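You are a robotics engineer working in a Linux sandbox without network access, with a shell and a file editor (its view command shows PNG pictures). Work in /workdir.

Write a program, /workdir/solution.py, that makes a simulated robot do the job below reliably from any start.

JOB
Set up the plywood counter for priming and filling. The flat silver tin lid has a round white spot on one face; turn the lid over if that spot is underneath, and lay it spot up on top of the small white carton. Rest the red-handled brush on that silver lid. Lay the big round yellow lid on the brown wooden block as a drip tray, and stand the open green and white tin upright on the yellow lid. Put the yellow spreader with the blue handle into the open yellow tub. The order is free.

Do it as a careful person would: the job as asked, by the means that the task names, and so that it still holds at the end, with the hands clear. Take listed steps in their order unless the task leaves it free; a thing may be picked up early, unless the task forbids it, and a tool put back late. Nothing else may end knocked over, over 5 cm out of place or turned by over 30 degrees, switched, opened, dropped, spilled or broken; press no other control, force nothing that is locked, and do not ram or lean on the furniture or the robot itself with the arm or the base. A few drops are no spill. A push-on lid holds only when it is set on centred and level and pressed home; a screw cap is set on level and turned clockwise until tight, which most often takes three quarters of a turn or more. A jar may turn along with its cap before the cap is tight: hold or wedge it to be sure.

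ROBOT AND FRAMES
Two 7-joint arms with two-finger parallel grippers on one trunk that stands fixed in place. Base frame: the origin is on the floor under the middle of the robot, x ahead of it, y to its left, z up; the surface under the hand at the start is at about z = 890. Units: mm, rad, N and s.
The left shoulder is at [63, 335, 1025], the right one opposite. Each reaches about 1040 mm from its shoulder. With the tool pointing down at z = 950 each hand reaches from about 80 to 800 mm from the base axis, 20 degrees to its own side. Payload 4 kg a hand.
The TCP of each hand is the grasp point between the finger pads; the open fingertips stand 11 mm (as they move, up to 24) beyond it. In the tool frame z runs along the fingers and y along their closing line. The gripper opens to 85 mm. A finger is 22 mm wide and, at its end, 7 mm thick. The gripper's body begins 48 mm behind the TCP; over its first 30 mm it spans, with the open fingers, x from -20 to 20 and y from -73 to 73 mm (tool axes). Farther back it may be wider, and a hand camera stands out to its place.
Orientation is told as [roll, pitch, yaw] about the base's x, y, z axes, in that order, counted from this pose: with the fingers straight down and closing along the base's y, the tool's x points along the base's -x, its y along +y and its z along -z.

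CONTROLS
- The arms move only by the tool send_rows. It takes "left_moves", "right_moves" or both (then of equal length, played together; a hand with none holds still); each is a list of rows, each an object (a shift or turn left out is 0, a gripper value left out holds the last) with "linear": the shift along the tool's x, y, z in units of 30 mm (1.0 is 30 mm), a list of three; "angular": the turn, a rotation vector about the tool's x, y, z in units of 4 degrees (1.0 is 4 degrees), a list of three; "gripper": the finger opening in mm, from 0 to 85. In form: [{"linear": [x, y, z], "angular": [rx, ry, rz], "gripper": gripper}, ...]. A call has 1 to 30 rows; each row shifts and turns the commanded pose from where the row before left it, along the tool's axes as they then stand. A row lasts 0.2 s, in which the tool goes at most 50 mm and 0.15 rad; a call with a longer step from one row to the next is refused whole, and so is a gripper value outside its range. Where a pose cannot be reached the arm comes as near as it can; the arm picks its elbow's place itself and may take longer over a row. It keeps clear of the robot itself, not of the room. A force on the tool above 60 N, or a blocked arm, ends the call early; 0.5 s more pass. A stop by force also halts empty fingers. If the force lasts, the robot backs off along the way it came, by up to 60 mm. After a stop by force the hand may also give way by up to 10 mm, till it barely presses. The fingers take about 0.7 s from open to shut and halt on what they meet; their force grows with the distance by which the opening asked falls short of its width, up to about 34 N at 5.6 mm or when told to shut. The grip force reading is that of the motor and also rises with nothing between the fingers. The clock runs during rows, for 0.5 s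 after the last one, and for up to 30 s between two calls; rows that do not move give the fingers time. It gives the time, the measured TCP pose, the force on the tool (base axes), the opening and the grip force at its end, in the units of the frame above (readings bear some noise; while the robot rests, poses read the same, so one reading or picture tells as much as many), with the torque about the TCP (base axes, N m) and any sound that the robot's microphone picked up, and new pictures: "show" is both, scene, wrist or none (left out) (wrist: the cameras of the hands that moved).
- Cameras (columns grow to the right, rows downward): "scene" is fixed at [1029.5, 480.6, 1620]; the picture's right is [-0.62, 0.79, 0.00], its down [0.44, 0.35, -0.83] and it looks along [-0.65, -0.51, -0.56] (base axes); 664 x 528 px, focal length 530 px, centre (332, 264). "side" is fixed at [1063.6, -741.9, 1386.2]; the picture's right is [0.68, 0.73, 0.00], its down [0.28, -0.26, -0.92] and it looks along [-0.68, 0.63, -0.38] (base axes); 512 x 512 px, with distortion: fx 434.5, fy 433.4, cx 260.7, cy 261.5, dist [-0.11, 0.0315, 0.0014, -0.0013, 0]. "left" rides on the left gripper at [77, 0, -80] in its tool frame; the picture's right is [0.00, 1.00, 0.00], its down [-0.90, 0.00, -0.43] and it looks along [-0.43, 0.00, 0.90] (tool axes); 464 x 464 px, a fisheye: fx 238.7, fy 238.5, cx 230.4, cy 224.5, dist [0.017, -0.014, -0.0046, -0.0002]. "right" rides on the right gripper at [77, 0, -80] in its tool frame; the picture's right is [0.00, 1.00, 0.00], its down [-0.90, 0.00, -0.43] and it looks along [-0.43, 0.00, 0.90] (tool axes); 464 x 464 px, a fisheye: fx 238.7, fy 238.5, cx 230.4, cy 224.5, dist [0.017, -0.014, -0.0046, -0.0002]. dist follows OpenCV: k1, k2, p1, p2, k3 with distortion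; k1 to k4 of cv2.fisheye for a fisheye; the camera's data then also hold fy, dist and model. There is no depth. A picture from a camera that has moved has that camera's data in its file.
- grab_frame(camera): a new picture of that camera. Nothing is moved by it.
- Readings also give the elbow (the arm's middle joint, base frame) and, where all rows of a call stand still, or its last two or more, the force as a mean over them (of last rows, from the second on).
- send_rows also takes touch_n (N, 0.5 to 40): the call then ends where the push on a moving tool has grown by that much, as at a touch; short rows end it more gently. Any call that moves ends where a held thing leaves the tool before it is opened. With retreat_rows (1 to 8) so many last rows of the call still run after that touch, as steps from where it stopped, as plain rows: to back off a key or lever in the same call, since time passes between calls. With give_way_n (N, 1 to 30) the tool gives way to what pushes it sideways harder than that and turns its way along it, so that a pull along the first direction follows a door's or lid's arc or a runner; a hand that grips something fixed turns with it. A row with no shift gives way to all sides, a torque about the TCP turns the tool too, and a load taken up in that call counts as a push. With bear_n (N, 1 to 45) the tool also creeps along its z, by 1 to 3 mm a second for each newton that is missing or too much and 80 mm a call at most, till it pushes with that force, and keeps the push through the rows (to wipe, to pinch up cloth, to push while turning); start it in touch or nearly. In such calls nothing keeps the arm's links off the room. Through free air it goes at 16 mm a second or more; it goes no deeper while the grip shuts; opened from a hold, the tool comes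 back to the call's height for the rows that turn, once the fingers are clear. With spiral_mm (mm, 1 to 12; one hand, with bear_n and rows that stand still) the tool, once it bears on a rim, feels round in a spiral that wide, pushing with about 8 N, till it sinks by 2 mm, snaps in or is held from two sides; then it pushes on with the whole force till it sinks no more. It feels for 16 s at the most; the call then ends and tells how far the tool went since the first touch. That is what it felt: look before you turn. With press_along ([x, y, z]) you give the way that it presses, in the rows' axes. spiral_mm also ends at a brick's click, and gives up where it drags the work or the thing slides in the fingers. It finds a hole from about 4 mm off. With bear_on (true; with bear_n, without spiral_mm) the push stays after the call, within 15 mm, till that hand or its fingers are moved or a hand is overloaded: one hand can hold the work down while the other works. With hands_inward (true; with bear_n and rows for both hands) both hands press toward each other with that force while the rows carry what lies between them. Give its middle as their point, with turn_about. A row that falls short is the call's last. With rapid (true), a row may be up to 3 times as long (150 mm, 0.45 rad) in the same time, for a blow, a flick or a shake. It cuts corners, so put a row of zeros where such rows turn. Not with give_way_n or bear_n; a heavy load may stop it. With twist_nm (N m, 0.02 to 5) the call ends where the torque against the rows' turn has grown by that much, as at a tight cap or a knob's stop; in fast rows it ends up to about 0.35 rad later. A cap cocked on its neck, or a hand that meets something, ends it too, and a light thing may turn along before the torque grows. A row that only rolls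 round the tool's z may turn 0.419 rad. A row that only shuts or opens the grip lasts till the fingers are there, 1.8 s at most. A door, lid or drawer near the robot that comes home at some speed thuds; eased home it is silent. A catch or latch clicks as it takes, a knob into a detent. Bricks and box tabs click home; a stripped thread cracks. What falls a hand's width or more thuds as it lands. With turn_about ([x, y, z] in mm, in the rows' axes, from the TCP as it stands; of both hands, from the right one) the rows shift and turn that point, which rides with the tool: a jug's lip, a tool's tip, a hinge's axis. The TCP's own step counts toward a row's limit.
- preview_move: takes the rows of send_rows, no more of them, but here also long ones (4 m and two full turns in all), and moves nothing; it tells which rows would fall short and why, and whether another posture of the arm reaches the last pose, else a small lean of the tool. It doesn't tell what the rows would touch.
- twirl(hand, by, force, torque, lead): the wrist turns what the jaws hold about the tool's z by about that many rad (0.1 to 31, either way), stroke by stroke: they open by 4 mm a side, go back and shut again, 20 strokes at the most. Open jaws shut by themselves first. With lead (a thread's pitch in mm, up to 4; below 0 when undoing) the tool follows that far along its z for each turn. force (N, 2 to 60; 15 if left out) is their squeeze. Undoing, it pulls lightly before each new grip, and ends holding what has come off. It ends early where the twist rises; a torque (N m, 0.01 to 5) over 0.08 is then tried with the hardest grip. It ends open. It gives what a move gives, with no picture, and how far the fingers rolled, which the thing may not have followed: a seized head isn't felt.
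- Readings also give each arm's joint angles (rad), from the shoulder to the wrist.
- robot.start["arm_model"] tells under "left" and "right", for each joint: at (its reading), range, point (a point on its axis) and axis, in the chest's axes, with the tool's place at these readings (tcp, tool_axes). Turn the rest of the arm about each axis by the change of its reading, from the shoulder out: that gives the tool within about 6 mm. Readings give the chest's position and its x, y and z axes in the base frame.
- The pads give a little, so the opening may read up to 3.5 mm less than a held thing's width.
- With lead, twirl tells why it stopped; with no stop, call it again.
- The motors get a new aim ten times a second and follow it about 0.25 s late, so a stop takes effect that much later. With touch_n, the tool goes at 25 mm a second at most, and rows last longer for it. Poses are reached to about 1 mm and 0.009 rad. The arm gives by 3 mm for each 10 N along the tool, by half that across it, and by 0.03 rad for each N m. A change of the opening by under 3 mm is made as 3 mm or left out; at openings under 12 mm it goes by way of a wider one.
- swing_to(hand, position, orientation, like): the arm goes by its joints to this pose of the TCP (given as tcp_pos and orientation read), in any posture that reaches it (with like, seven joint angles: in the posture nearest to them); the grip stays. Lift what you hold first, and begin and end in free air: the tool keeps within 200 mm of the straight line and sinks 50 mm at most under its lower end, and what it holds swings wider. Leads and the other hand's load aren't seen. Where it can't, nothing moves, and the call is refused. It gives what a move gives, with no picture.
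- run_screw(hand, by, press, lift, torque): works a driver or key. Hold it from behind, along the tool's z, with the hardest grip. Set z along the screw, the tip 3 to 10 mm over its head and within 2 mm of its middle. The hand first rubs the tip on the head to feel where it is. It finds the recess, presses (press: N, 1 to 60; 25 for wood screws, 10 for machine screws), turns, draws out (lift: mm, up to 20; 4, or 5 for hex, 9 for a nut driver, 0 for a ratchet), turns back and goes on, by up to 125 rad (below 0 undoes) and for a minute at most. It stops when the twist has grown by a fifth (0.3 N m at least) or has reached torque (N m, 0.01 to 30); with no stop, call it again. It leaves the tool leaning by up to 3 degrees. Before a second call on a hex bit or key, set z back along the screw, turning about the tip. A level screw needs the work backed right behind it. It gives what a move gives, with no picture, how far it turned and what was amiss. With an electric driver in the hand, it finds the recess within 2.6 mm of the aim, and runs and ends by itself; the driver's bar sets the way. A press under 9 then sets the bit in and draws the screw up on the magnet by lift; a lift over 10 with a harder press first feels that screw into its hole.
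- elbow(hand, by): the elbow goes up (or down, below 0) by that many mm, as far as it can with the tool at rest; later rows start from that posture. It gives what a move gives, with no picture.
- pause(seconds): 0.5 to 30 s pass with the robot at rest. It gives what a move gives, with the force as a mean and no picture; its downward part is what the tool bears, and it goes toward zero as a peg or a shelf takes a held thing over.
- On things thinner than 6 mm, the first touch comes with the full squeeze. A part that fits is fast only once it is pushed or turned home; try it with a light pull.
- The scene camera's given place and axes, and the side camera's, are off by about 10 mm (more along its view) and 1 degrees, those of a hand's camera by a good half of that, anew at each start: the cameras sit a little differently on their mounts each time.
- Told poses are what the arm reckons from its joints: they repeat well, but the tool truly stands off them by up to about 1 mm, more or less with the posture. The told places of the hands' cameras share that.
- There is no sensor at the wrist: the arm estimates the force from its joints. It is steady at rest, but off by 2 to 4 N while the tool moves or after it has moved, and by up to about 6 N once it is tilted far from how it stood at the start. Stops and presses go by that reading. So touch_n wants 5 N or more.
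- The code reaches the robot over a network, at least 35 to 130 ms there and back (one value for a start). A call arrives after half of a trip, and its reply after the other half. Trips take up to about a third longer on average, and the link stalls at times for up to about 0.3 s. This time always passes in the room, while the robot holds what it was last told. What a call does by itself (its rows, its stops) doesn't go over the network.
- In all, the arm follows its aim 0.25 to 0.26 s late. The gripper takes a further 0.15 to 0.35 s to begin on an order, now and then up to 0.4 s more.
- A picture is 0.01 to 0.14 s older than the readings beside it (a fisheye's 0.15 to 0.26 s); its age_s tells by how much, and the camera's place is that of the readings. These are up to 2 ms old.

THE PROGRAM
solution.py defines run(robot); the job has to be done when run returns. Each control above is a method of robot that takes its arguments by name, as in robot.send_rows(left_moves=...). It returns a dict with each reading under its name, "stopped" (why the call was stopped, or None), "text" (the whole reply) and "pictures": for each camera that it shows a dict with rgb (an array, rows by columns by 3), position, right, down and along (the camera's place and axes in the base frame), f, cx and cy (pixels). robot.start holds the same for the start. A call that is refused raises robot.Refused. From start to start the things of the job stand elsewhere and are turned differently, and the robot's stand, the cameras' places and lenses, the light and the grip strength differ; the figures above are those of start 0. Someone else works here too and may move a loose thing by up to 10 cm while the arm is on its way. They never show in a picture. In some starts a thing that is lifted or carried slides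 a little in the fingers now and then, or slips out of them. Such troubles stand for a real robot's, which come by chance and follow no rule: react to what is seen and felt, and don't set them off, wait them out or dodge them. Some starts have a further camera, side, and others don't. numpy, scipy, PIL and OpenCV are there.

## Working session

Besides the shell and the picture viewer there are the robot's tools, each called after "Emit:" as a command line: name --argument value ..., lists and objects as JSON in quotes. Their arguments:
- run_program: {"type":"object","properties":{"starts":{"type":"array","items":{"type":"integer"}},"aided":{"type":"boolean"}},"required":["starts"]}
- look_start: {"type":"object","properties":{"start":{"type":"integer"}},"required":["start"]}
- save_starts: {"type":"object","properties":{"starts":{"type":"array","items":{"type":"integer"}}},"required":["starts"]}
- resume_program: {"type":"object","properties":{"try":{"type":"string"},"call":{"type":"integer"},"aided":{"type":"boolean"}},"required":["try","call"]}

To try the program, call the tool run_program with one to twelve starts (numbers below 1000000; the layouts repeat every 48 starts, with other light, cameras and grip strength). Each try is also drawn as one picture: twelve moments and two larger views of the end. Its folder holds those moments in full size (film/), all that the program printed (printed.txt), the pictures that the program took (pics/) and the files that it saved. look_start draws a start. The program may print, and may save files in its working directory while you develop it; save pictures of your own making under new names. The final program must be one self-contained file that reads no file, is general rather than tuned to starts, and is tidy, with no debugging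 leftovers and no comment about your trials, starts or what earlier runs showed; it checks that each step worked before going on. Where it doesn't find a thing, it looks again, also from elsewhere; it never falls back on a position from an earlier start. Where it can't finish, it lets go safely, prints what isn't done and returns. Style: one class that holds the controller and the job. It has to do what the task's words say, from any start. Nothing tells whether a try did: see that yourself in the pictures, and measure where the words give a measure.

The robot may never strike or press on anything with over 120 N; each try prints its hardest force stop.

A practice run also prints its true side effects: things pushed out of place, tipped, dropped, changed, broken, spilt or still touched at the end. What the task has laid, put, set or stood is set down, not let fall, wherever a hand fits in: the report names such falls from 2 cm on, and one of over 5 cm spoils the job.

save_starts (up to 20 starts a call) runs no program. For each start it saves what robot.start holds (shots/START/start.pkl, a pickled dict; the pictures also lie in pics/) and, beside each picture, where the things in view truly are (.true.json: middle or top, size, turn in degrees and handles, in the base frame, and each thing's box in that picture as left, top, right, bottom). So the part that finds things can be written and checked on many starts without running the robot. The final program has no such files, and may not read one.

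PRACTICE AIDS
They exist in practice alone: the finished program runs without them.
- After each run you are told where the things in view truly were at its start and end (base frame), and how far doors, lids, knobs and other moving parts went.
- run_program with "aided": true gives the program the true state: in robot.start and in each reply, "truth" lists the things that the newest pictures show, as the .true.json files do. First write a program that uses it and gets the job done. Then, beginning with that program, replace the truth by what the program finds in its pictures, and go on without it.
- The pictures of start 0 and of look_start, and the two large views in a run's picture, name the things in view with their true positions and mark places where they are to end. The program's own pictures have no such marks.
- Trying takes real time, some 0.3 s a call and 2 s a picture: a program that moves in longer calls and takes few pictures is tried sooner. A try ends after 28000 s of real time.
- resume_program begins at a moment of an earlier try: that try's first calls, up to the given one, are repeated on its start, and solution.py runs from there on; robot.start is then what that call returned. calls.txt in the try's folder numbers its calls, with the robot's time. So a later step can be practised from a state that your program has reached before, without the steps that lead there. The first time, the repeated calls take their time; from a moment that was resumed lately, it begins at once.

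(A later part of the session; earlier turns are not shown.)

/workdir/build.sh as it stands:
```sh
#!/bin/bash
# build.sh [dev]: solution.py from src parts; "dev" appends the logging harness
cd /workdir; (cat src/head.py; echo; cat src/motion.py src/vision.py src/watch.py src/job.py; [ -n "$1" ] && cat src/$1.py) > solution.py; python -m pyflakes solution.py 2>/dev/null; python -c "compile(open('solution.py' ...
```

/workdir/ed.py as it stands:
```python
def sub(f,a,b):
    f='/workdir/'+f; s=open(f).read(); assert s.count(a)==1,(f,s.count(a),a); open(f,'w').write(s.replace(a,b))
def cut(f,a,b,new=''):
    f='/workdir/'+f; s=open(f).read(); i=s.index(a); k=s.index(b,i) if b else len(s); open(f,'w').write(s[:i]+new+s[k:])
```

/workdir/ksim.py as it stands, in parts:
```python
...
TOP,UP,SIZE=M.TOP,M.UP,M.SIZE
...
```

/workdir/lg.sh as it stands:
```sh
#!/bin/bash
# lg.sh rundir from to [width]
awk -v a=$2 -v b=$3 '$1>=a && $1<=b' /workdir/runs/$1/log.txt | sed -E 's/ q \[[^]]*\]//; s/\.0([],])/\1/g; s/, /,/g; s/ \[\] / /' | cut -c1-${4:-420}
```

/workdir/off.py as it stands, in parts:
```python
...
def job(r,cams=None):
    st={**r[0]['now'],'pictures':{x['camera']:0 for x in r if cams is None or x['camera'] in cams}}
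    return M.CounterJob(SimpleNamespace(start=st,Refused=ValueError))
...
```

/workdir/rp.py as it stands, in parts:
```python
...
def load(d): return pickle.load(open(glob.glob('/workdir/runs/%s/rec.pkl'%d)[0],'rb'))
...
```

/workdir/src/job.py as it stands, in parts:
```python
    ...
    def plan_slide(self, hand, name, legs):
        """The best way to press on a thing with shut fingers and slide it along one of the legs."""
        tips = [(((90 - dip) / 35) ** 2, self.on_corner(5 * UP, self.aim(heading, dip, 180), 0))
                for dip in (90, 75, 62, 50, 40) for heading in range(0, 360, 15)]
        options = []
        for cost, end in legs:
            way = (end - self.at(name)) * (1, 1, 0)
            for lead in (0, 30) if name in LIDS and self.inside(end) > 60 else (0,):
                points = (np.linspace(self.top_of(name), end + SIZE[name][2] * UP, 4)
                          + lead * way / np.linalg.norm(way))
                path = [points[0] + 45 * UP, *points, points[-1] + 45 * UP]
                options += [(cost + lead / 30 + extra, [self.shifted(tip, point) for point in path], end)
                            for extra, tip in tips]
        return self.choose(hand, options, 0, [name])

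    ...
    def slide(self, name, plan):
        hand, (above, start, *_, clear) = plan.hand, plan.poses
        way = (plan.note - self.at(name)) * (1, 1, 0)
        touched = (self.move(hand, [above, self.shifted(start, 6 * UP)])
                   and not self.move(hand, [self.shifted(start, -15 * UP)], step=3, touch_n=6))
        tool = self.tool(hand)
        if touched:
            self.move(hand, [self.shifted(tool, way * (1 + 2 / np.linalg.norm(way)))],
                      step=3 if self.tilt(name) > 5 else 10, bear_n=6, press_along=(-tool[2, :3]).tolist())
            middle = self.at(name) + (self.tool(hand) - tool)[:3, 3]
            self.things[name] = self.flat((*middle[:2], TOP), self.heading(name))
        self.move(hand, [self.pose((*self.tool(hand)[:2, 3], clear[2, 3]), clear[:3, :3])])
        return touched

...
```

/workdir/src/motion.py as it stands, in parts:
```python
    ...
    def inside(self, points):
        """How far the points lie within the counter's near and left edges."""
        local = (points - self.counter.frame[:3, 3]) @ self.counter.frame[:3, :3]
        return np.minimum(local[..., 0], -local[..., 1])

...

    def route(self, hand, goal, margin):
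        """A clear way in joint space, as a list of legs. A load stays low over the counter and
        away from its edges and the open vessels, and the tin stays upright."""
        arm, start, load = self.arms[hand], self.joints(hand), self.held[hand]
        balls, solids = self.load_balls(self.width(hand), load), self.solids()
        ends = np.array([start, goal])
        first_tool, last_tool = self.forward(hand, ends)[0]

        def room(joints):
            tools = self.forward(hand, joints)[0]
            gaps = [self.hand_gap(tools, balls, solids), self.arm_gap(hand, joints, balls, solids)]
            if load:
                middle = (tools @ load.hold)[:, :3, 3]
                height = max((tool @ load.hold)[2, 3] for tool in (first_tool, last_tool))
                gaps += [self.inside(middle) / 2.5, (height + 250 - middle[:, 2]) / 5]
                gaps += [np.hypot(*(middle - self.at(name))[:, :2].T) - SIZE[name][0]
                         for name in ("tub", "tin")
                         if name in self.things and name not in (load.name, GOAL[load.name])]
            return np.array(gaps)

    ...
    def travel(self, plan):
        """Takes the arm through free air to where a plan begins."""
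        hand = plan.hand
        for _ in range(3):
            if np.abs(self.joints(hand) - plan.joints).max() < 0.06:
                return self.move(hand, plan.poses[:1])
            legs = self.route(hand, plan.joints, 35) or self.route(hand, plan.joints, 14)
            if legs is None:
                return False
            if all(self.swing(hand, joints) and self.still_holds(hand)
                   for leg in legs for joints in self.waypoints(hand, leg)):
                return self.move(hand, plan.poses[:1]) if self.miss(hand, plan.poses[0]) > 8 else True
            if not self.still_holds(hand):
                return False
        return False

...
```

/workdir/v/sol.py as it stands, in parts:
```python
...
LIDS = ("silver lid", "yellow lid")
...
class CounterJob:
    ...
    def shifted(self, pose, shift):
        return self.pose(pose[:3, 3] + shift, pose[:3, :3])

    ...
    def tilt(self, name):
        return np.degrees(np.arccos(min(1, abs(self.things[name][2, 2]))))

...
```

View /workdir/v/a.png

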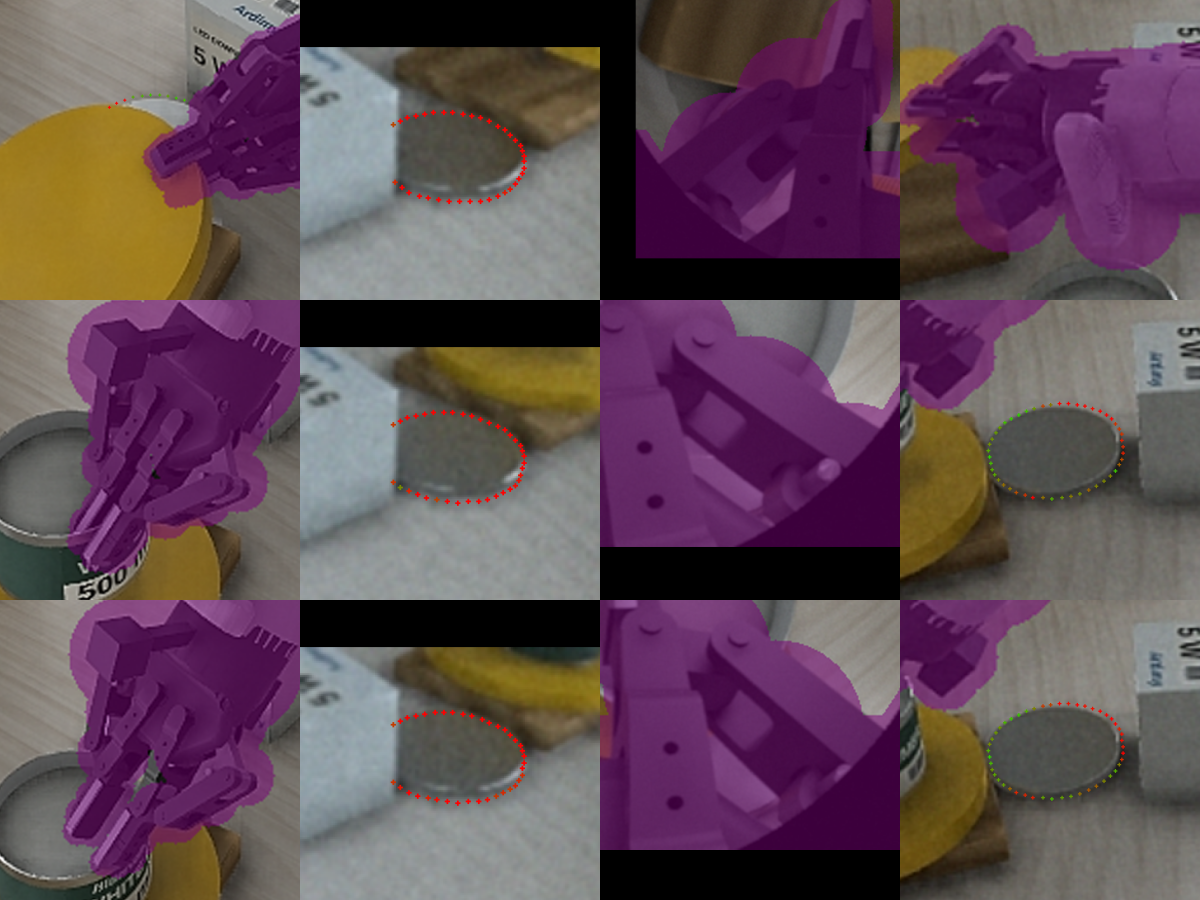

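```bash
cd /workdir && for d in runs/01[467]_*; do echo "$d: $(cat $d/printed.txt | cut -c1-1500)"; done
```

```text
runs/014_start1: | sye-r90@35 Gye-r20@58 [77 look yellow lid err 14 ] Pye-r14@77 STOP 101 stopped in row 5 (left hand): the held thing left the tool; the commanded pose is now the measured o
Gti-l58@97!FAIL | Gsp-r70@141 Psp-r55@160 ssi-l90@181 ssi-l90@197 Gsi-l20@218 Psi-l13@236 Gbr-r70@255 STOP 262 stopped (right hand): the held thing left the tool; the commanded pose is now the measured one
LOST@262 | STOP 304 stopped in row 5 (left hand): the held thing left the tool; the commanded pose is now the measured o
Gti-l58@300!FAIL | Gbr-l80@344 Pbr-l78@359 Gti-l58@377 STOP 382 stopped (left hand): the held thing left the tool; the commanded pose is now the measured one
LOST@382 | Gti-l58@421 [433 look gone ['silver lid']] Pti-l59@433 | cpu 176
runs/014_start2: | sye-r90@35 Gye-r20@59 Pye-r14@75 Gti-l70@96 Pti-l69@110 Gsp-r58@130 Psp-r60@147ASIDE Gsp-r90@168 Psp-r55@181 ssi-l90@201 Gsi-l20@222 Psi-l13@241 Gbr-r70@260 STOP 265 stopped (right hand): the held thing left the tool; the commanded pose is now the measured one
LOST@265 | Gbr-r70@303 Pbr-r68@317 | cpu 91
runs/014_start3: | sye-r90@35 Gye-r20@57 [77 look silver lid err 11 ] Pye-r14@77 [86 look silver lid err 11 ] [98 look silver lid err 9 ] Gti-l70@98 [111 look silver lid err 10 ] Pti-l70@111 [120 look silver lid err 9 ] [131 look silver lid err 9 ] Gsp-r90@131 [147 look silver lid err 9 ] Psp-r55@147 [156 look silver lid err 10 ] ssi-l90@167 Gsi-l20@189 Psi-l13@204 Gbr-r70@224 Pbr-r67@240 | cpu 79
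runs/014_start7: | sye-r90@35 Gye-r20@61 [72 look spreader err 11 ] Pye-r14@72 [81 look spreader err 10 ] Gti-l58@93 Pti-l71@120ASIDE Gti-l58@136 Pti-l59@147 Gsp-r70@169 Psp-r55@189 ssi-l90@209 Gsi-r20@235 Psi-r13@255 Gbr-l58@285 Pbr-l57@301 | cpu 77
runs/016_start15: | sye-r90@35 Gye-l20@58 Pye-l7@75 Gti-l35@96!FAIL | ssp-r40@143 Gsp-r90@165 STOP 172 stopped (right hand): the held thing left the tool; the commanded pose is now the measured one
LOST@172 | ssi-l90@211 Gsi-r20@234 Psi-r13@256 STOP 282 stopped in row 5 (right hand): the held thing left the tool; the commanded pose is now the measured 
Gbr-r58@278!FAIL | Gti-l35@322 Pti-l35@340 [350 look silver lid err 19 ] ssp-r62@362 Gsp-r90@381 Psp-r55@399 Gbr-r58@423 Pbr-r58@438 | cpu 132
runs/016_start24: | sye-r90@35 Gye-r20@60 [80 look yellow lid err 13 ] Pye-r14@80 Gti-l35@101 [120 look tin err 8 ] Pti-l35@120 [141 look spreader moved 50 ] Gsp-r70@147 Psp-r70@157ASIDE Gsp-r90@173 Psp-r55@187 ssi-l75@209 Gsi-l20@234 Psi-l13@252 Gbr-r58@272 STOP 277 stopped (right hand): the held thing left the tool; the commanded pose is now the measured one
LOST@277 | Gbr-r58@317 STOP 328 stopped (right hand): the held thing left the tool; the commanded pose is now the measured one
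LOST@328 | STOP 379 stopped in row 5 (left hand): the held thing left the tool; the commanded pose is now the measured o
Gbr-l80@375!FAIL | STOP 422 stopped in row 5 (left hand): the held thing left the tool; the commanded pose is now the measured o
Gbr-l80@418!FAIL | Gbr-l80@461 Pbr-l80@473 | cpu 138
runs/016_start4: | ssi-r90@35 [45 look silver lid moved 40 ] [56 look silver lid err 10 ] sye-l90@56 Gye-r0@85 Pye-r14@99 [119 look tin moved 91 ] Gti-l70@127 Pti-l70@142 Gsp-r90@166 Psp-r55@184 ssi-r90@205 ssi-l75@226 Gsi-l20@245 Psi-l13@262 Gbr-r70@281 Pbr-r70@298 | cpu 81
runs/016_start9: | sye-r90@35 Gye-r20@59 Pye-r14@79 Gti-l80@100 Pti-l80@120 Gsp-r58@149 Psp-r58@166ASIDE Gsp-r90@188 Psp-r55@203 ssi-l90@229 Gsi-l20@251 Psi-l13@268 Gbr-r70@287 Pbr-r70@305 | cpu 73
runs/017_start13: | sye-r90@35 Gye-r20@60 Pye-r14@78 Gti-l45@99 Pti-l45@113 Gsp-r80@139 Psp-r80@155ASIDE Gsp-r90@177 Psp-r55@194 ssi-r62@215 ssi-r62@231 ssi-r90@247 Gsi-l32@272 Psi-l13@292 Gbr-r58@313 Pbr-r58@329 | cpu 100
runs/017_start17: | sye-r90@35 sye-l90@55 Gye-l0@78 Pye-l14@98 Gti-l80@120 Pti-l80@133 Gsp-r90@153 STOP 160 stopped (right hand): the held thing left the tool; the commanded pose is now the measured one
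LOST@160 | ssi-l62@199 Gsi-l20@223 Psi-l13@241 Gbr-l58@268 Pbr-l58@282 Gsp-r80@301 Psp-r45@316 | cpu 85
runs/017_start27: | ssi-r62@35!FAIL | Gsp-r80@78 Psp-r65@94 ssi-l75@113!FAIL | ssi-r62@160!FAIL | NOPLAN-slide-si@192 | ssi-r62@229!FAIL | NOPLAN-slide-si@261 | ssi-r62@298!FAIL | NOPLAN-slide-si@330 | ssi-r62@367 [377 look silver lid moved 113 ] sye-r90@384 Gye-l20@414 [449 look gone ['silver lid']] Pye-l14@449 Gti-l45@468 [480 look gone ['silver lid']] Pti-l45@480 [489 look gone ['silver lid']] ssi-r75@500 ssi-r75@520 ssi-r90@537 Gsi-l32@562 Psi-l13@580 Gbr-r70@599 Pbr-r70@616 | cpu 244
runs/017_start34: | sye-r90@35 Gye-r20@57 Pye-r14@87 Gti-l35@108 Pti-l35@144 Gsp-r45@171 [185 look silver lid err 14 ] Psp-r45@185ASIDE [194 look silver lid err 14 ] [205 look silver lid err 14 ] Gsp-r80@205 [228 look silver lid err 9 ] Psp-r80@228ASIDE [237 look silver lid err 9 ] [244 look silver lid err 9 ] Gsp-r80@244 Psp-r45@258 ssi-r62@274 ssi-r90@290 Gsi-l20@316 Psi-l13@340 Gbr-r45@360 Pbr-r45@376 | cpu 111
runs/017_start39: | sye-r90@35 Gye-r20@58 Pye-r7@76 Gti-l58@97 [109 look silver lid moved 25 ] Pti-l58@115 Gsp-r80@141 Psp-r65@159 ssi-l90@179 Gsi-l20@201 Psi-l13@225 Gbr-r58@247 Pbr-r58@264 | cpu 80
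runs/017_start8: | sye-r90@36 Gye-r20@61 [77 look yellow lid err 10 ] Pye-r14@77 Gti-l58@98 Pti-l58@117 STOP 146 stopped in row 5 (right hand): the held thing left the tool; the commanded pose is now the measured 
Gsp-r90@142!FAIL | ssi-l50@190 ssi-l40@206 Gsi-l0@230 Psi-l13@248 [257 look silver lid err 9 ] [275 look silver lid err 9 ] Gbr-r58@275 Pbr-r58@293 STOP 319 stopped in row 5 (right hand): the held thing left the tool; the commanded pose is now the measured 
Gsp-r80@315!FAIL | Gsp-r90@369 Psp-r55@384 | cpu 115
```

```bash
cd /workdir && cp -r src src_bak2 && cat > /tmp/p.py <<'E'
from ed import *
sub('src/job.py','self.shifted(start, -15 * UP)], step=3, touch_n=6))','self.shifted(start, -25 * UP)], step=3, touch_n=6))')
sub('src/job.py','''            for lead in (0, 30) if name in LIDS and self.inside(end) > 60 else (0,):''','''            wide = name in LIDS and self.inside(end) > 60 and self.tilt(name) < 5
            for lead in (0, 30) if wide else (0,):''')
sub('src/motion.py','''    def route(self, hand, goal, margin):
        """A clear way in joint space, as a list of legs. A load stays low over the counter and
        away from its edges and the open vessels, and the tin stays upright."""''','''    def route(self, hand, goal, margin, wary):
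        """A clear way in joint space, as a list of legs. The tin stays upright. On a wary way
        any load stays low over the counter, and away from its edges and the open vessels."""''')
sub('src/motion.py','''            if load:
                middle = (tools @ load.hold)''','''            if load and wary:
                middle = (tools @ load.hold)''')
sub('src/motion.py','''            legs = self.route(hand, plan.joints, 35) or self.route(hand, plan.joints, 14)
''','''            legs = (self.route(hand, plan.joints, 35, True) or self.route(hand, plan.joints, 14, True)
                    or self.route(hand, plan.joints, 14, False))
''')
E
python /tmp/p.py 2>&1 || PYTHONPATH=/workdir python /tmp/p.py; ./build.sh dev; export OMP_NUM_THREADS=1; (python ksim.py 0 27 > v/k0.txt 2>&1 & python ksim.py 4 > v/k1.txt 2>&1; wait); cat v/k0.txt v/k1.txt
```

```text
1528 solution.py
 0 | sye-l0.6/90 Gye-r2.9/0 Pye-r2.9/14 Gti-l0.4/89 Pti-l1.1/90 Gsp-r2.0/79 Psp-r4.5/44 ssi-r2.2/90 ssi-r2.3/62 Gsi-l1.2/19 Psi-l2.8/13 Gbr-l1.4/58 Pbr-l3.1/58 | n151 l21 52s
27 | ssi-r4.6/49 sye-r0.3/90 Gye-l5.7/19 Pye-l6.2/14 Gti-l3.4/44 Pti-l1.6/45 Gsp-r4.4/79 Psp-r3.6/64 ssi-r2.7/62 ssi-r2.0/74 Gsi-l2.9/32 Psi-l2.3/13 Gbr-r0.5/70 Pbr-r3.6/70 | n156 l23 41s
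 4 | ssi-r1.3/90 sye-l0.5/90 Gye-l4.6/45 Pye-l2.8/14 Gti-l1.3/69 Pti-l0.3/70 Gsp-r1.1/90 Psp-r3.4/55 ssi-l2.6/74 Gsi-l1.4/19 Psi-l3.0/13 Gbr-r0.8/79 Pbr-r3.5/79 | n134 l21 27s
```

Emit:
run_program --starts '[155,156,158,163,166,171,173,174,175]' --aided true

```text
start 155: the program ran to its end; ended at 452 s after 329 calls; force stops 0; side effects: none; picture: runs/018_start155/film.png
truly, at the start (base frame, mm): primer tin lid middle [390.0, 309.0, 894.0], turned -70.0 degrees; downlight box middle [513.0, 355.0, 945.0], turned -70.0 degrees; filler tub lid middle [460.0, -50.0, 906.0], turned -90.0 degrees; oak worktop offcut middle [692.0, -20.0, 903.0], turned -2.0 degrees; primer tin middle [667.0, 352.0, 925.0], turned 18.0 degrees; plastic spreader middle [867.0, -207.0, 898.0], turned 155.0 degrees; yellow filler tub middle [624.0, -322.0, 979.0], turned 15.0 degrees; paint brush middle [415.0, -320.0, 896.0], turned -115.0 degrees
truly, at the end (base frame, mm): primer tin lid middle [514.0, 358.0, 1004.0], turned 172.0 degrees; downlight box middle [513.0, 356.0, 945.0], turned -70.0 degrees; filler tub lid middle [692.0, -19.0, 932.0], turned -65.0 degrees; oak worktop offcut middle [692.0, -20.0, 903.0], turned -2.0 degrees; primer tin middle [694.0, -28.0, 971.0], turned -50.0 degrees; yellow filler tub middle [624.0, -322.0, 979.0], turned 15.0 degrees; paint brush middle [509.0, 367.0, 1015.0], turned -60.0 degrees
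truly, parts that move: peninsula top drawer slides from 0 (shut) to 410 (open) mm: 0 at the start, 0 to 0 on the way, 0 at the end; peninsula middle drawer slides from 0 (shut) to 410 (open) mm: 0 at the start, 0 to 0 on the way, 0 at the end
| sye-r90@35 Gye-r20@57 Pye-r14@73 Gti-l80@93 Pti-l80@109 Gsp-r35@129 Psp-r35@147ASIDE Gsp-r80@168 Psp-r45@185 ssi-l90@203 Gsi-r20@232 Psi-r13@250 Gbr-l45@276 Pbr-l45@291 | cpu 67

start 156: the program ran to its end; ended at 508 s after 335 calls; force stops 0; side effects: none; picture: runs/018_start156/film.png
truly, at the start (base frame, mm): primer tin lid middle [541.0, 335.0, 894.0], turned 138.0 degrees; downlight box middle [451.0, 236.0, 945.0], turned 138.0 degrees; filler tub lid middle [460.0, -50.0, 906.0], turned -90.0 degrees; oak worktop offcut middle [721.0, 119.0, 903.0], turned -51.0 degrees; primer tin middle [941.0, 326.0, 925.0], turned -118.0 degrees; plastic spreader middle [731.0, -151.0, 898.0], turned -77.0 degrees; yellow filler tub middle [635.0, -356.0, 979.0], turned -96.0 degrees; paint brush middle [437.0, -265.0, 896.0], turned 57.0 degrees
truly, at the end (base frame, mm): primer tin lid middle [447.0, 246.0, 1004.0], turned 67.0 degrees; downlight box middle [450.0, 239.0, 945.0], turned 138.0 degrees; filler tub lid middle [718.0, 114.0, 933.0], turned -45.0 degrees; oak worktop offcut middle [721.0, 119.0, 903.0], turned -51.0 degrees; primer tin middle [717.0, 113.0, 973.0], turned -133.0 degrees; yellow filler tub middle [635.0, -356.0, 979.0], turned -96.0 degrees; paint brush middle [452.0, 248.0, 1015.0], turned -164.0 degrees
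truly, parts that move: peninsula top drawer slides from 0 (shut) to 410 (open) mm: 0 at the start, 0 to 0 on the way, 0 at the end; peninsula middle drawer slides from 0 (shut) to 410 (open) mm: 0 at the start, 0 to 0 on the way, 0 at the end
| sye-r90@35 Gye-r20@58 [76 look yellow lid err 9 ] Pye-r14@76 Gti-l45@97 Pti-l45@108 Gsp-r70@128 Psp-r75@143!FAIL STOP 151 stopped (right hand): the held thing left the tool; the commanded pose is now the measured one
LOST@151 | ssi-l90@190 Gsi-l20@211 Psi-l13@226 Gbr-r70@246 Pbr-r70@261 Gsp-r80@283 Psp-r45@297 | cpu 77

start 158: the program ran to its end; ended at 555 s after 361 calls; force stops 0; side effects: none; picture: runs/018_start158/film.png
truly, at the start (base frame, mm): primer tin lid middle [536.0, 314.0, 894.0], turned 131.0 degrees; downlight box middle [435.0, 226.0, 945.0], turned 131.0 degrees; filler tub lid middle [410.0, -100.0, 906.0], turned -90.0 degrees; oak worktop offcut middle [816.0, 17.0, 903.0], turned 47.0 degrees; primer tin middle [726.0, 237.0, 925.0], turned -42.0 degrees; plastic spreader middle [615.0, -95.0, 898.0], turned -91.0 degrees; yellow filler tub middle [678.0, -333.0, 979.0], turned 150.0 degrees; paint brush middle [364.0, -323.0, 896.0], turned 72.0 degrees
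truly, at the end (base frame, mm): primer tin lid middle [439.0, 227.0, 1004.0], turned 65.0 degrees; downlight box middle [435.0, 226.0, 945.0], turned 131.0 degrees; filler tub lid middle [820.0, 15.0, 934.0], turned -64.0 degrees; oak worktop offcut middle [816.0, 17.0, 903.0], turned 47.0 degrees; primer tin middle [819.0, 14.0, 973.0], turned -69.0 degrees; yellow filler tub middle [678.0, -333.0, 979.0], turned 150.0 degrees; paint brush middle [442.0, 227.0, 1015.0], turned -165.0 degrees
truly, parts that move: peninsula top drawer slides from 0 (shut) to 410 (open) mm: 0 at the start, 0 to 0 on the way, 0 at the end; peninsula middle drawer slides from 0 (shut) to 410 (open) mm: 0 at the start, 0 to 0 on the way, 0 at the end
| sye-r90@35 Gye-r20@61 [79 look yellow lid err 12 ] Pye-r21@79 Gti-l58@99 Pti-l58@113 Gsp-r90@134 STOP 139 stopped (right hand): the held thing left the tool; the commanded pose is now the measured one
LOST@139 | ssi-l90@179 Gsi-l20@205 Psi-l13@226 | Gbr-r70@272 Pbr-r70@286 Gsp-r90@305 Psp-r55@323 | cpu 97

start 163: the program ran to its end; ended at 433 s after 288 calls; force stops 0; side effects: none; picture: runs/018_start163/film.png
truly, at the start (base frame, mm): primer tin lid middle [417.0, 55.0, 894.0], turned -23.0 degrees; downlight box middle [469.0, 178.0, 945.0], turned -23.0 degrees; filler tub lid middle [410.0, -100.0, 907.0], turned -90.0 degrees; oak worktop offcut middle [832.0, -20.0, 903.0], turned -6.0 degrees; primer tin middle [753.0, 187.0, 925.0], turned 114.0 degrees; plastic spreader middle [813.0, -353.0, 898.0], turned -36.0 degrees; yellow filler tub middle [567.0, -391.0, 979.0], turned -61.0 degrees; paint brush middle [338.0, -373.0, 896.0], turned 87.0 degrees
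truly, at the end (base frame, mm): primer tin lid middle [469.0, 177.0, 1004.0], turned 89.0 degrees; downlight box middle [469.0, 178.0, 945.0], turned -23.0 degrees; filler tub lid middle [828.0, -19.0, 933.0], turned -50.0 degrees; oak worktop offcut middle [832.0, -20.0, 903.0], turned -6.0 degrees; primer tin middle [812.0, -15.0, 973.0], turned 126.0 degrees; yellow filler tub middle [567.0, -391.0, 979.0], turned -61.0 degrees; paint brush middle [473.0, 169.0, 1015.0], turned 120.0 degrees
truly, parts that move: peninsula top drawer slides from 0 (shut) to 410 (open) mm: 0 at the start, 0 to 0 on the way, 0 at the end; peninsula middle drawer slides from 0 (shut) to 410 (open) mm: 0 at the start, 0 to 0 on the way, 0 at the end
| sye-l90@35 Gye-r20@61 Pye-r14@78 Gti-l58@103 Pti-l58@115 Gsp-r70@141 Psp-r75@156 ssi-r90@173 Gsi-r32@196 [213 look gone ['brush']] Psi-r13@213 Gbr-l70@236 Pbr-l70@251 | cpu 88

start 166: the program ran to its end; ended at 428 s after 309 calls; force stops 0; side effects: none; picture: runs/018_start166/film.png
truly, at the start (base frame, mm): primer tin lid middle [433.0, 397.0, 894.0], turned -115.0 degrees; downlight box middle [552.0, 343.0, 945.0], turned -114.0 degrees; filler tub lid middle [460.0, -50.0, 906.0], turned -90.0 degrees; oak worktop offcut middle [822.0, 90.0, 903.0], turned -7.0 degrees; primer tin middle [862.0, 280.0, 925.0], turned 7.0 degrees; plastic spreader middle [776.0, -181.0, 898.0], turned -117.0 degrees; yellow filler tub middle [551.0, -342.0, 979.0], turned -88.0 degrees; paint brush middle [384.0, -284.0, 896.0], turned -69.0 degrees
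truly, at the end (base frame, mm): primer tin lid middle [554.0, 341.0, 1004.0], turned 109.0 degrees; downlight box middle [552.0, 342.0, 945.0], turned -114.0 degrees; filler tub lid middle [814.0, 90.0, 934.0], turned -121.0 degrees; oak worktop offcut middle [822.0, 90.0, 903.0], turned -7.0 degrees; primer tin middle [813.0, 91.0, 973.0], turned -51.0 degrees; yellow filler tub middle [551.0, -342.0, 979.0], turned -88.0 degrees; paint brush middle [539.0, 344.0, 1015.0], turned -16.0 degrees
truly, parts that move: peninsula top drawer slides from 0 (shut) to 410 (open) mm: 0 at the start, 0 to 0 on the way, 0 at the end; peninsula middle drawer slides from 0 (shut) to 410 (open) mm: 0 at the start, 0 to 0 on the way, 0 at the end
| sye-r90@35 Gye-l20@63 Pye-l14@80 [97 look tin moved 94 ] Gti-l58@106 Pti-l58@120 Gsp-r58@143 Psp-r58@153ASIDE Gsp-r90@176 Psp-r55@190 Gsi-l20@210 Psi-l13@231 Gbr-l58@254 Pbr-l58@270 | cpu 69

start 171: the program ran to its end; ended at 543 s after 357 calls; force stops 0; side effects: none; picture: runs/018_start171/film.png
truly, at the start (base frame, mm): primer tin lid middle [766.0, 28.0, 911.0], turned 87.0 degrees; downlight box middle [631.0, 41.0, 945.0], turned 86.0 degrees; filler tub lid middle [460.0, -50.0, 906.0], turned -90.0 degrees; oak worktop offcut middle [896.0, 65.0, 903.0], turned -171.0 degrees; primer tin middle [730.0, 260.0, 925.0], turned -145.0 degrees; plastic spreader middle [812.0, -167.0, 898.0], turned 24.0 degrees; yellow filler tub middle [632.0, -339.0, 979.0], turned 88.0 degrees; paint brush middle [425.0, -321.0, 896.0], turned -85.0 degrees
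truly, at the end (base frame, mm): primer tin lid middle [627.0, 46.0, 1004.0], turned -171.0 degrees; downlight box middle [631.0, 47.0, 945.0], turned 85.0 degrees; filler tub lid middle [875.0, 82.0, 928.0], turned -151.0 degrees; oak worktop offcut middle [896.0, 65.0, 903.0], turned -171.0 degrees; primer tin middle [874.0, 82.0, 968.0], turned -161.0 degrees; yellow filler tub middle [632.0, -339.0, 979.0], turned 88.0 degrees; paint brush middle [635.0, 50.0, 1015.0], turned -150.0 degrees
truly, parts that move: peninsula top drawer slides from 0 (shut) to 410 (open) mm: 0 at the start, 0 to 0 on the way, 0 at the end; peninsula middle drawer slides from 0 (shut) to 410 (open) mm: 0 at the start, 0 to 0 on the way, 0 at the end
| ssi-r50@35 ssi-r62@57 sye-r90@79 Gye-l20@104 [125 look gone ['silver lid']] Pye-l14@125 [134 look yellow lid moved 29 ] Gti-l45@145 Pti-l45@159 Gsp-r80@182 Psp-r65@198 ssi-r75@214 ssi-r75@240 Gsi-l32@265 Psi-l13@282 Gbr-r70@301 Pbr-r70@319 | cpu 100

start 173: the program ran to its end; ended at 433 s after 298 calls; force stops 0; side effects: none; picture: runs/018_start173/film.png
truly, at the start (base frame, mm): primer tin lid middle [590.0, 121.0, 894.0], turned 65.0 degrees; downlight box middle [469.0, 178.0, 945.0], turned 65.0 degrees; filler tub lid middle [510.0, -50.0, 906.0], turned -90.0 degrees; oak worktop offcut middle [821.0, 141.0, 903.0], turned -79.0 degrees; primer tin middle [593.0, 363.0, 925.0], turned 94.0 degrees; plastic spreader middle [718.0, -75.0, 898.0], turned 127.0 degrees; yellow filler tub middle [766.0, -341.0, 979.0], turned 60.0 degrees; paint brush middle [510.0, -217.0, 896.0], turned 14.0 degrees
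truly, at the end (base frame, mm): primer tin lid middle [468.0, 174.0, 1004.0], turned -167.0 degrees; downlight box middle [469.0, 177.0, 945.0], turned 65.0 degrees; filler tub lid middle [821.0, 142.0, 933.0], turned -43.0 degrees; oak worktop offcut middle [821.0, 141.0, 903.0], turned -79.0 degrees; primer tin middle [821.0, 143.0, 973.0], turned -15.0 degrees; yellow filler tub middle [766.0, -341.0, 979.0], turned 60.0 degrees; paint brush middle [472.0, 175.0, 1015.0], turned -166.0 degrees
truly, parts that move: peninsula top drawer slides from 0 (shut) to 410 (open) mm: 0 at the start, 0 to 0 on the way, 0 at the end; peninsula middle drawer slides from 0 (shut) to 410 (open) mm: 0 at the start, 0 to 0 on the way, 0 at the end
| sye-r90@35 Gye-r20@57 Pye-r14@74 [98 look tin moved 95 ] Gti-l58@104 Pti-l58@121 Gsp-r80@142 Psp-r45@160 ssi-l90@179 Gsi-l20@203 Psi-l13@226 Gbr-r80@246 Pbr-r80@260 | cpu 58

start 174: the program ran to its end; ended at 409 s after 275 calls; force stops 0; side effects: none; picture: runs/018_start174/film.png
truly, at the start (base frame, mm): primer tin lid middle [388.0, 226.0, 894.0], turned -90.0 degrees; downlight box middle [522.0, 227.0, 945.0], turned -90.0 degrees; filler tub lid middle [410.0, -50.0, 906.0], turned -90.0 degrees; oak worktop offcut middle [743.0, -26.0, 903.0], turned 2.0 degrees; primer tin middle [688.0, 169.0, 925.0], turned -32.0 degrees; plastic spreader middle [612.0, -170.0, 898.0], turned 0.0 degrees; yellow filler tub middle [645.0, -387.0, 979.0], turned 161.0 degrees; paint brush middle [384.0, -356.0, 896.0], turned 49.0 degrees
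truly, at the end (base frame, mm): primer tin lid middle [522.0, 224.0, 1004.0], turned -63.0 degrees; downlight box middle [522.0, 228.0, 945.0], turned -90.0 degrees; filler tub lid middle [743.0, -27.0, 932.0], turned -51.0 degrees; oak worktop offcut middle [743.0, -26.0, 903.0], turned 2.0 degrees; primer tin middle [745.0, -30.0, 972.0], turned -48.0 degrees; yellow filler tub middle [645.0, -387.0, 979.0], turned 161.0 degrees; paint brush middle [533.0, 226.0, 1015.0], turned -180.0 degrees
truly, parts that move: peninsula top drawer slides from 0 (shut) to 410 (open) mm: 0 at the start, 0 to 0 on the way, 0 at the end; peninsula middle drawer slides from 0 (shut) to 410 (open) mm: 0 at the start, 0 to 0 on the way, 0 at the end
| sye-r90@35 Gye-r20@59 Pye-r14@75 Gti-l70@96 Pti-l70@109 Gsp-r90@129 Psp-r55@146 ssi-l90@165 Gsi-l20@182 Psi-l13@198 Gbr-r58@218 Pbr-r58@231 | cpu 68

start 175: the program ran to its end; ended at 578 s after 384 calls; force stops 0; side effects: none; picture: runs/018_start175/film.png
truly, at the start (base frame, mm): primer tin lid middle [535.0, 58.0, 894.0], turned 9.0 degrees; downlight box middle [514.0, 190.0, 945.0], turned 9.0 degrees; filler tub lid middle [460.0, -100.0, 906.0], turned -90.0 degrees; oak worktop offcut middle [905.0, 86.0, 903.0], turned 96.0 degrees; primer tin middle [700.0, 138.0, 925.0], turned 74.0 degrees; plastic spreader middle [830.0, -131.0, 898.0], turned -115.0 degrees; yellow filler tub middle [749.0, -369.0, 979.0], turned 4.0 degrees; paint brush middle [461.0, -317.0, 896.0], turned -52.0 degrees
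truly, at the end (base frame, mm): primer tin lid middle [516.0, 185.0, 1004.0], turned -75.0 degrees; downlight box middle [514.0, 190.0, 945.0], turned 9.0 degrees; filler tub lid middle [903.0, 88.0, 934.0], turned -42.0 degrees; oak worktop offcut middle [905.0, 86.0, 903.0], turned 96.0 degrees; primer tin middle [899.0, 88.0, 973.0], turned 63.0 degrees; yellow filler tub middle [749.0, -369.0, 979.0], turned 4.0 degrees; paint brush middle [516.0, 196.0, 1015.0], turned -90.0 degrees
truly, parts that move: peninsula top drawer slides from 0 (shut) to 410 (open) mm: 0 at the start, 0 to 0 on the way, 0 at the end; peninsula middle drawer slides from 0 (shut) to 410 (open) mm: 0 at the start, 0 to 0 on the way, 0 at the end
| sye-r90@35 Gye-r20@57 Pye-r14@74 [96 look tin moved 63 ] Gti-l45@106 Pti-l45@121 Gsp-r45@142 STOP 151 stopped (right hand): the held thing left the tool; the commanded pose is now the measured one
LOST@151 | ssi-l90@190 Gsi-l32@214 Psi-l13@233 Gbr-r70@252 STOP 257 stopped (right hand): the held thing left the tool; the commanded pose is now the measured one
LOST@257 | Gsp-r80@296 Psp-r45@309 Gbr-r70@330 Pbr-r70@345 | cpu 104
```

```bash
cd /workdir; ./lg.sh 018_start171 104 135 200; echo; ./lg.sh 018_start156 128 155 200; echo; ./lg.sh 018_start158 226 238 700
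```

```text
104 look tub(633,-340,890)0.64/108 e-1 blo(897,64,889)0.73/96 e-1 yel(381,97,890)0.58/129 e-1 tin(730,261,889)0.55/128 e-1 car(630,39,890)0.54/92 e-1 sil(722,-73,889)0.35/54 e-1 spr(810,-169,889)0.52/
104 ACT G yellow lid left 6.017884330064566 19.999999999999996
105 161 l send_ [268.1,32.1,918.9] F [0.2,2.1,0.3] w 70.5   
106 164 l send_ ['touch_n'] [301.7,51.4,905.1] F [0.5,1.9,-1.4] w 70.5   
107 166 l send_ [301.4,51.1,905.6] F [0.8,2.9,1.1] w 28.4   
108 168 l send_ [310.3,56.6,967] F [0.2,1,2] w 20.5   
109 170 l send_ [310.3,56.6,997.6] F [-0.3,0.2,-0.6] w 20.0   
110 179 l swing [377.9,9.3,995.2] F [0.5,1.1,-0.8] w 20.0 dq 0.00  
111 180 l swing [375,22.5,987] F [0.3,1.8,-0.1] w 20.0 dq 0.01  
112 184 l swing [380.1,127.1,1122.9] F [0.8,-1.3,-1.5] w 20.0 dq 0.05  
113 185 l swing [388.4,98.6,1103.6] F [-1.2,-1.3,-0.8] w 20.0 dq 0.01  
114 186 l swing [383.3,82.7,1111] F [-0.5,-0.5,-1.2] w 20.0 dq 0.03  
115 189 l swing [459.5,-76.6,1133] F [-2.4,1.8,0.3] w 20.0 dq 0.00  
116 190 l swing [497.8,-82,1147.8] F [-2.6,1.9,-0.9] w 20.0 dq 0.01  
117 191 l swing [566.2,-68.6,1163.5] F [-3,3.7,-0.6] w 20.0 dq 0.04  
118 197 l swing [780.2,38.8,1047.7] F [-1.9,2.1,-1.3] w 20.0 dq 0.01  
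119 199 l swing [805.5,74.7,1026.9] F [-2.4,2.4,0.5] w 20.0 dq 0.01  
120 200 l swing [820.1,109,1011.7] F [-3.5,2.5,-0.3] w 20.0 dq 0.02  
125 look tub(633,-339,890)0.65/96 e-1 blo(895,63,889)0.67/95 e-1 yel(899,61,977)0.38/77 e-1 tin(730,262,889)0.50/92 e-1 car(630,39,890)0.54/47 e-1 sil(722,-73,889)0.20/24 e-1 spr(810,-169,889)0.52/39 
125 ACT P yellow lid left 6.2515389239953905 14.012912335421408
126 203 l send_ [818.2,110.3,1012.2] F [-3.5,1.7,-0.9] w 20.0   
127 206 l send_ ['touch_n'] [819,110.3,980.8] F [-3.4,3.4,3.4] w 20.0   
128 208 l send_ [818.4,110.7,977.1] F [-2.8,3.5,-0.1] w 47.5   
129 213 l send_ [787.4,129.2,1028.1] F [-1.2,3.9,0.5] w 47.5   
134 look tub(632,-340,890)0.65/89 e-1 blo(896,64,889)0.60/69 e-1 yel(873,81,916)0.53/102 e-1 tin(730,262,889)0.52/95 e-1 car(631,39,890)0.53/47 e-1 sil(722,-73,889)0.36/33 e-1 spr(810,-169,889)0.61/76
135 221 l send_ [787.1,128.9,1027.3] F [-1.4,3.9,0.6] w 42.4   

128 look tub(636,-359,890)0.61/38 e4 blo(721,119,890)0.69/65 e1 yel(717,115,916)0.61/77 e1 tin(717,111,937)0.57/103 e2 car(451,234,890)0.55/82 e2 sil(541,332,890)0.59/62 e2 spr(730,-154,889)0.50/60 e3
128 ACT G spreader right 3.9603581320504015 70.00068142310205
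129 202 r send_ [718.7,-96.3,960] F [1.4,-0.1,0.3] w 60.5   
130 206 r send_ ['touch_n'] [718.1,-95.9,915.3] F [0.7,0,2.2] w 60.5   
131 208 r send_ [717.4,-95.4,916.1] F [1,-1.1,2.9] w 23.9   
132 209 r send_ [718.8,-97.4,959.2] F [1.5,-0.5,-0.2] w 23.9   
133 211 r swing [731.7,-122.2,1113.9] F [1,-0.7,-0.9] w 23.9 dq 0.02  
134 212 r swing [724.1,-157,1194.2] F [1.1,0.5,0.9] w 23.9 dq 0.02  
135 214 r swing [716.4,-182.3,1223.6] F [1.6,0.6,-0.5] w 23.9 dq 0.03  
136 215 r swing [711.5,-199.7,1231.9] F [1.3,0.2,0.1] w 23.9 dq 0.03  
137 216 r swing [705.7,-228.7,1228.2] F [0.6,0.8,0.9] w 23.9 dq 0.06  
138 218 r swing [673,-337.7,1219.4] F [1.4,0.9,-1.1] w 23.9 dq 0.02  
143 look tub(635,-360,890)0.63/72 e4 blo(721,119,890)0.68/76 e1 yel(718,114,916)0.64/90 e1 tin(717,113,937)0.61/143 e1 car(451,234,890)0.53/92 e2 sil(541,333,890)0.52/71 e2 spr(653,-348,1151)0.42/29 e
143 ACT P spreader right 3.358777911629143 75.0
144 223 r send_ [677.5,-336.7,1040.2] F [-2.6,-0.9,0] w 23.9   
145 224 r send_ ['touch_n'] [677.3,-336.2,1034.8] F [-2.2,-0.8,-0.1] w 23.9  stopped in row 4 (right hand): the force on the tool changed by as much as was asked; the commanded pose now lies on the 
146 226 r send_ ['touch_n'] [677.4,-337.2,1031.1] F [1.2,0,0.1] w 23.9  stopped in row 4 (right hand): the force on the tool changed by as much as was asked; the commanded pose now lies on the 
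147 231 r send_ [677.8,-337.9,1224] F [0.1,0.9,-1.9] w 23.9   
148 233 r swing [763.9,-277.4,1278.7] F [0.7,0.8,-1.2] w 23.9 dq 0.04  
149 234 r swing [770.4,-255.5,1268.4] F [1.2,1.6,-0.4] w 23.9 dq 0.03  
150 236 r swing [726.5,-125.5,1118.7] F [0.9,0.3,0] w 23.9 dq 0.01  
151 238 r swing [687.5,-79.5,1064.8] F [0.7,2.8,-1.9] w 0.0 dq 0.09 stopped (right hand): the held thing left the tool; the commanded pose is now the measured one 
152 239 r send_ [689.5,-83.8,1066.5] F [1.4,0.3,-0.5] w 40.0   
153 241 r send_ [678.8,-97.8,1113.1] F [1.3,-0.2,0.8] w 40.0   
154 242 r send_ [679,-98,1113.1] F [0.3,-0.2,1.1] w 85.1   

226 look tub(676,-334,890)0.62/141 e2 blo(815,15,890)0.70/62 e2 yel(819,14,916)0.67/81 e1 tin(818,12,937)0.66/96 e1 car(434,225,890)0.54/99 e0 sil(426,223,1050)0.55/58 e5 bru(363,-323,889)0.56/76 e1 spr(642,-88,889)0.67/83 e0 spot False [-0.009999999776482582,-0.05000000074505806,-0.009999999776482582,-0,-0,-0.009999999776482582,-0,-0.05000000074505806,-0.009999999776482582] gone truth [('sil',[431,225,1054],14),('yel',[820,15,934],0),('tin',[819,14,973],0),('spr',[643,-88,898],0),('bru',[364,-323,896],1)]
226 ACT P silver lid left 3.124021237551219 13.493398821551693
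227 351 l send_ [428.2,277.5,1066.6] F [-1.9,-4.3,0.1] w 8.8   
228 354 l send_ ['touch_n'] [428.5,277.1,1030.8] F [-0.6,-4.9,2.1] w 8.8   
229 355 l send_ [428.5,277.3,1031.7] F [-0.9,-4.3,5.5] w 34.4   
230 361 l send_ [419,312.1,1103.1] F [-1.1,-6,0.7] w 34.7   
235 look tub(676,-334,890)0.65/140 e2 blo(815,15,890)0.70/68 e2 yel(819,14,916)0.65/95 e1 tin(818,12,937)0.63/105 e1 car(434,225,890)0.53/76 e0 sil(441,224,1000)0.51/73 e4 bru(363,-323,889)0.56/76 e1 spr(642,-88,889)0.69/82 e1 spot False [0.09000000357627869,0.009999999776482582,0.029999999329447746] gone truth [('sil',[439,227,1004],0),('yel',[820,15,934],0),('tin',[819,14,973],0),('spr',[643,-88,898],0),('bru',[364,-323,896],1)]
236 365 l send_ [418.9,312.1,1102.7] F [-1,-6.1,1] w 85.1   
```

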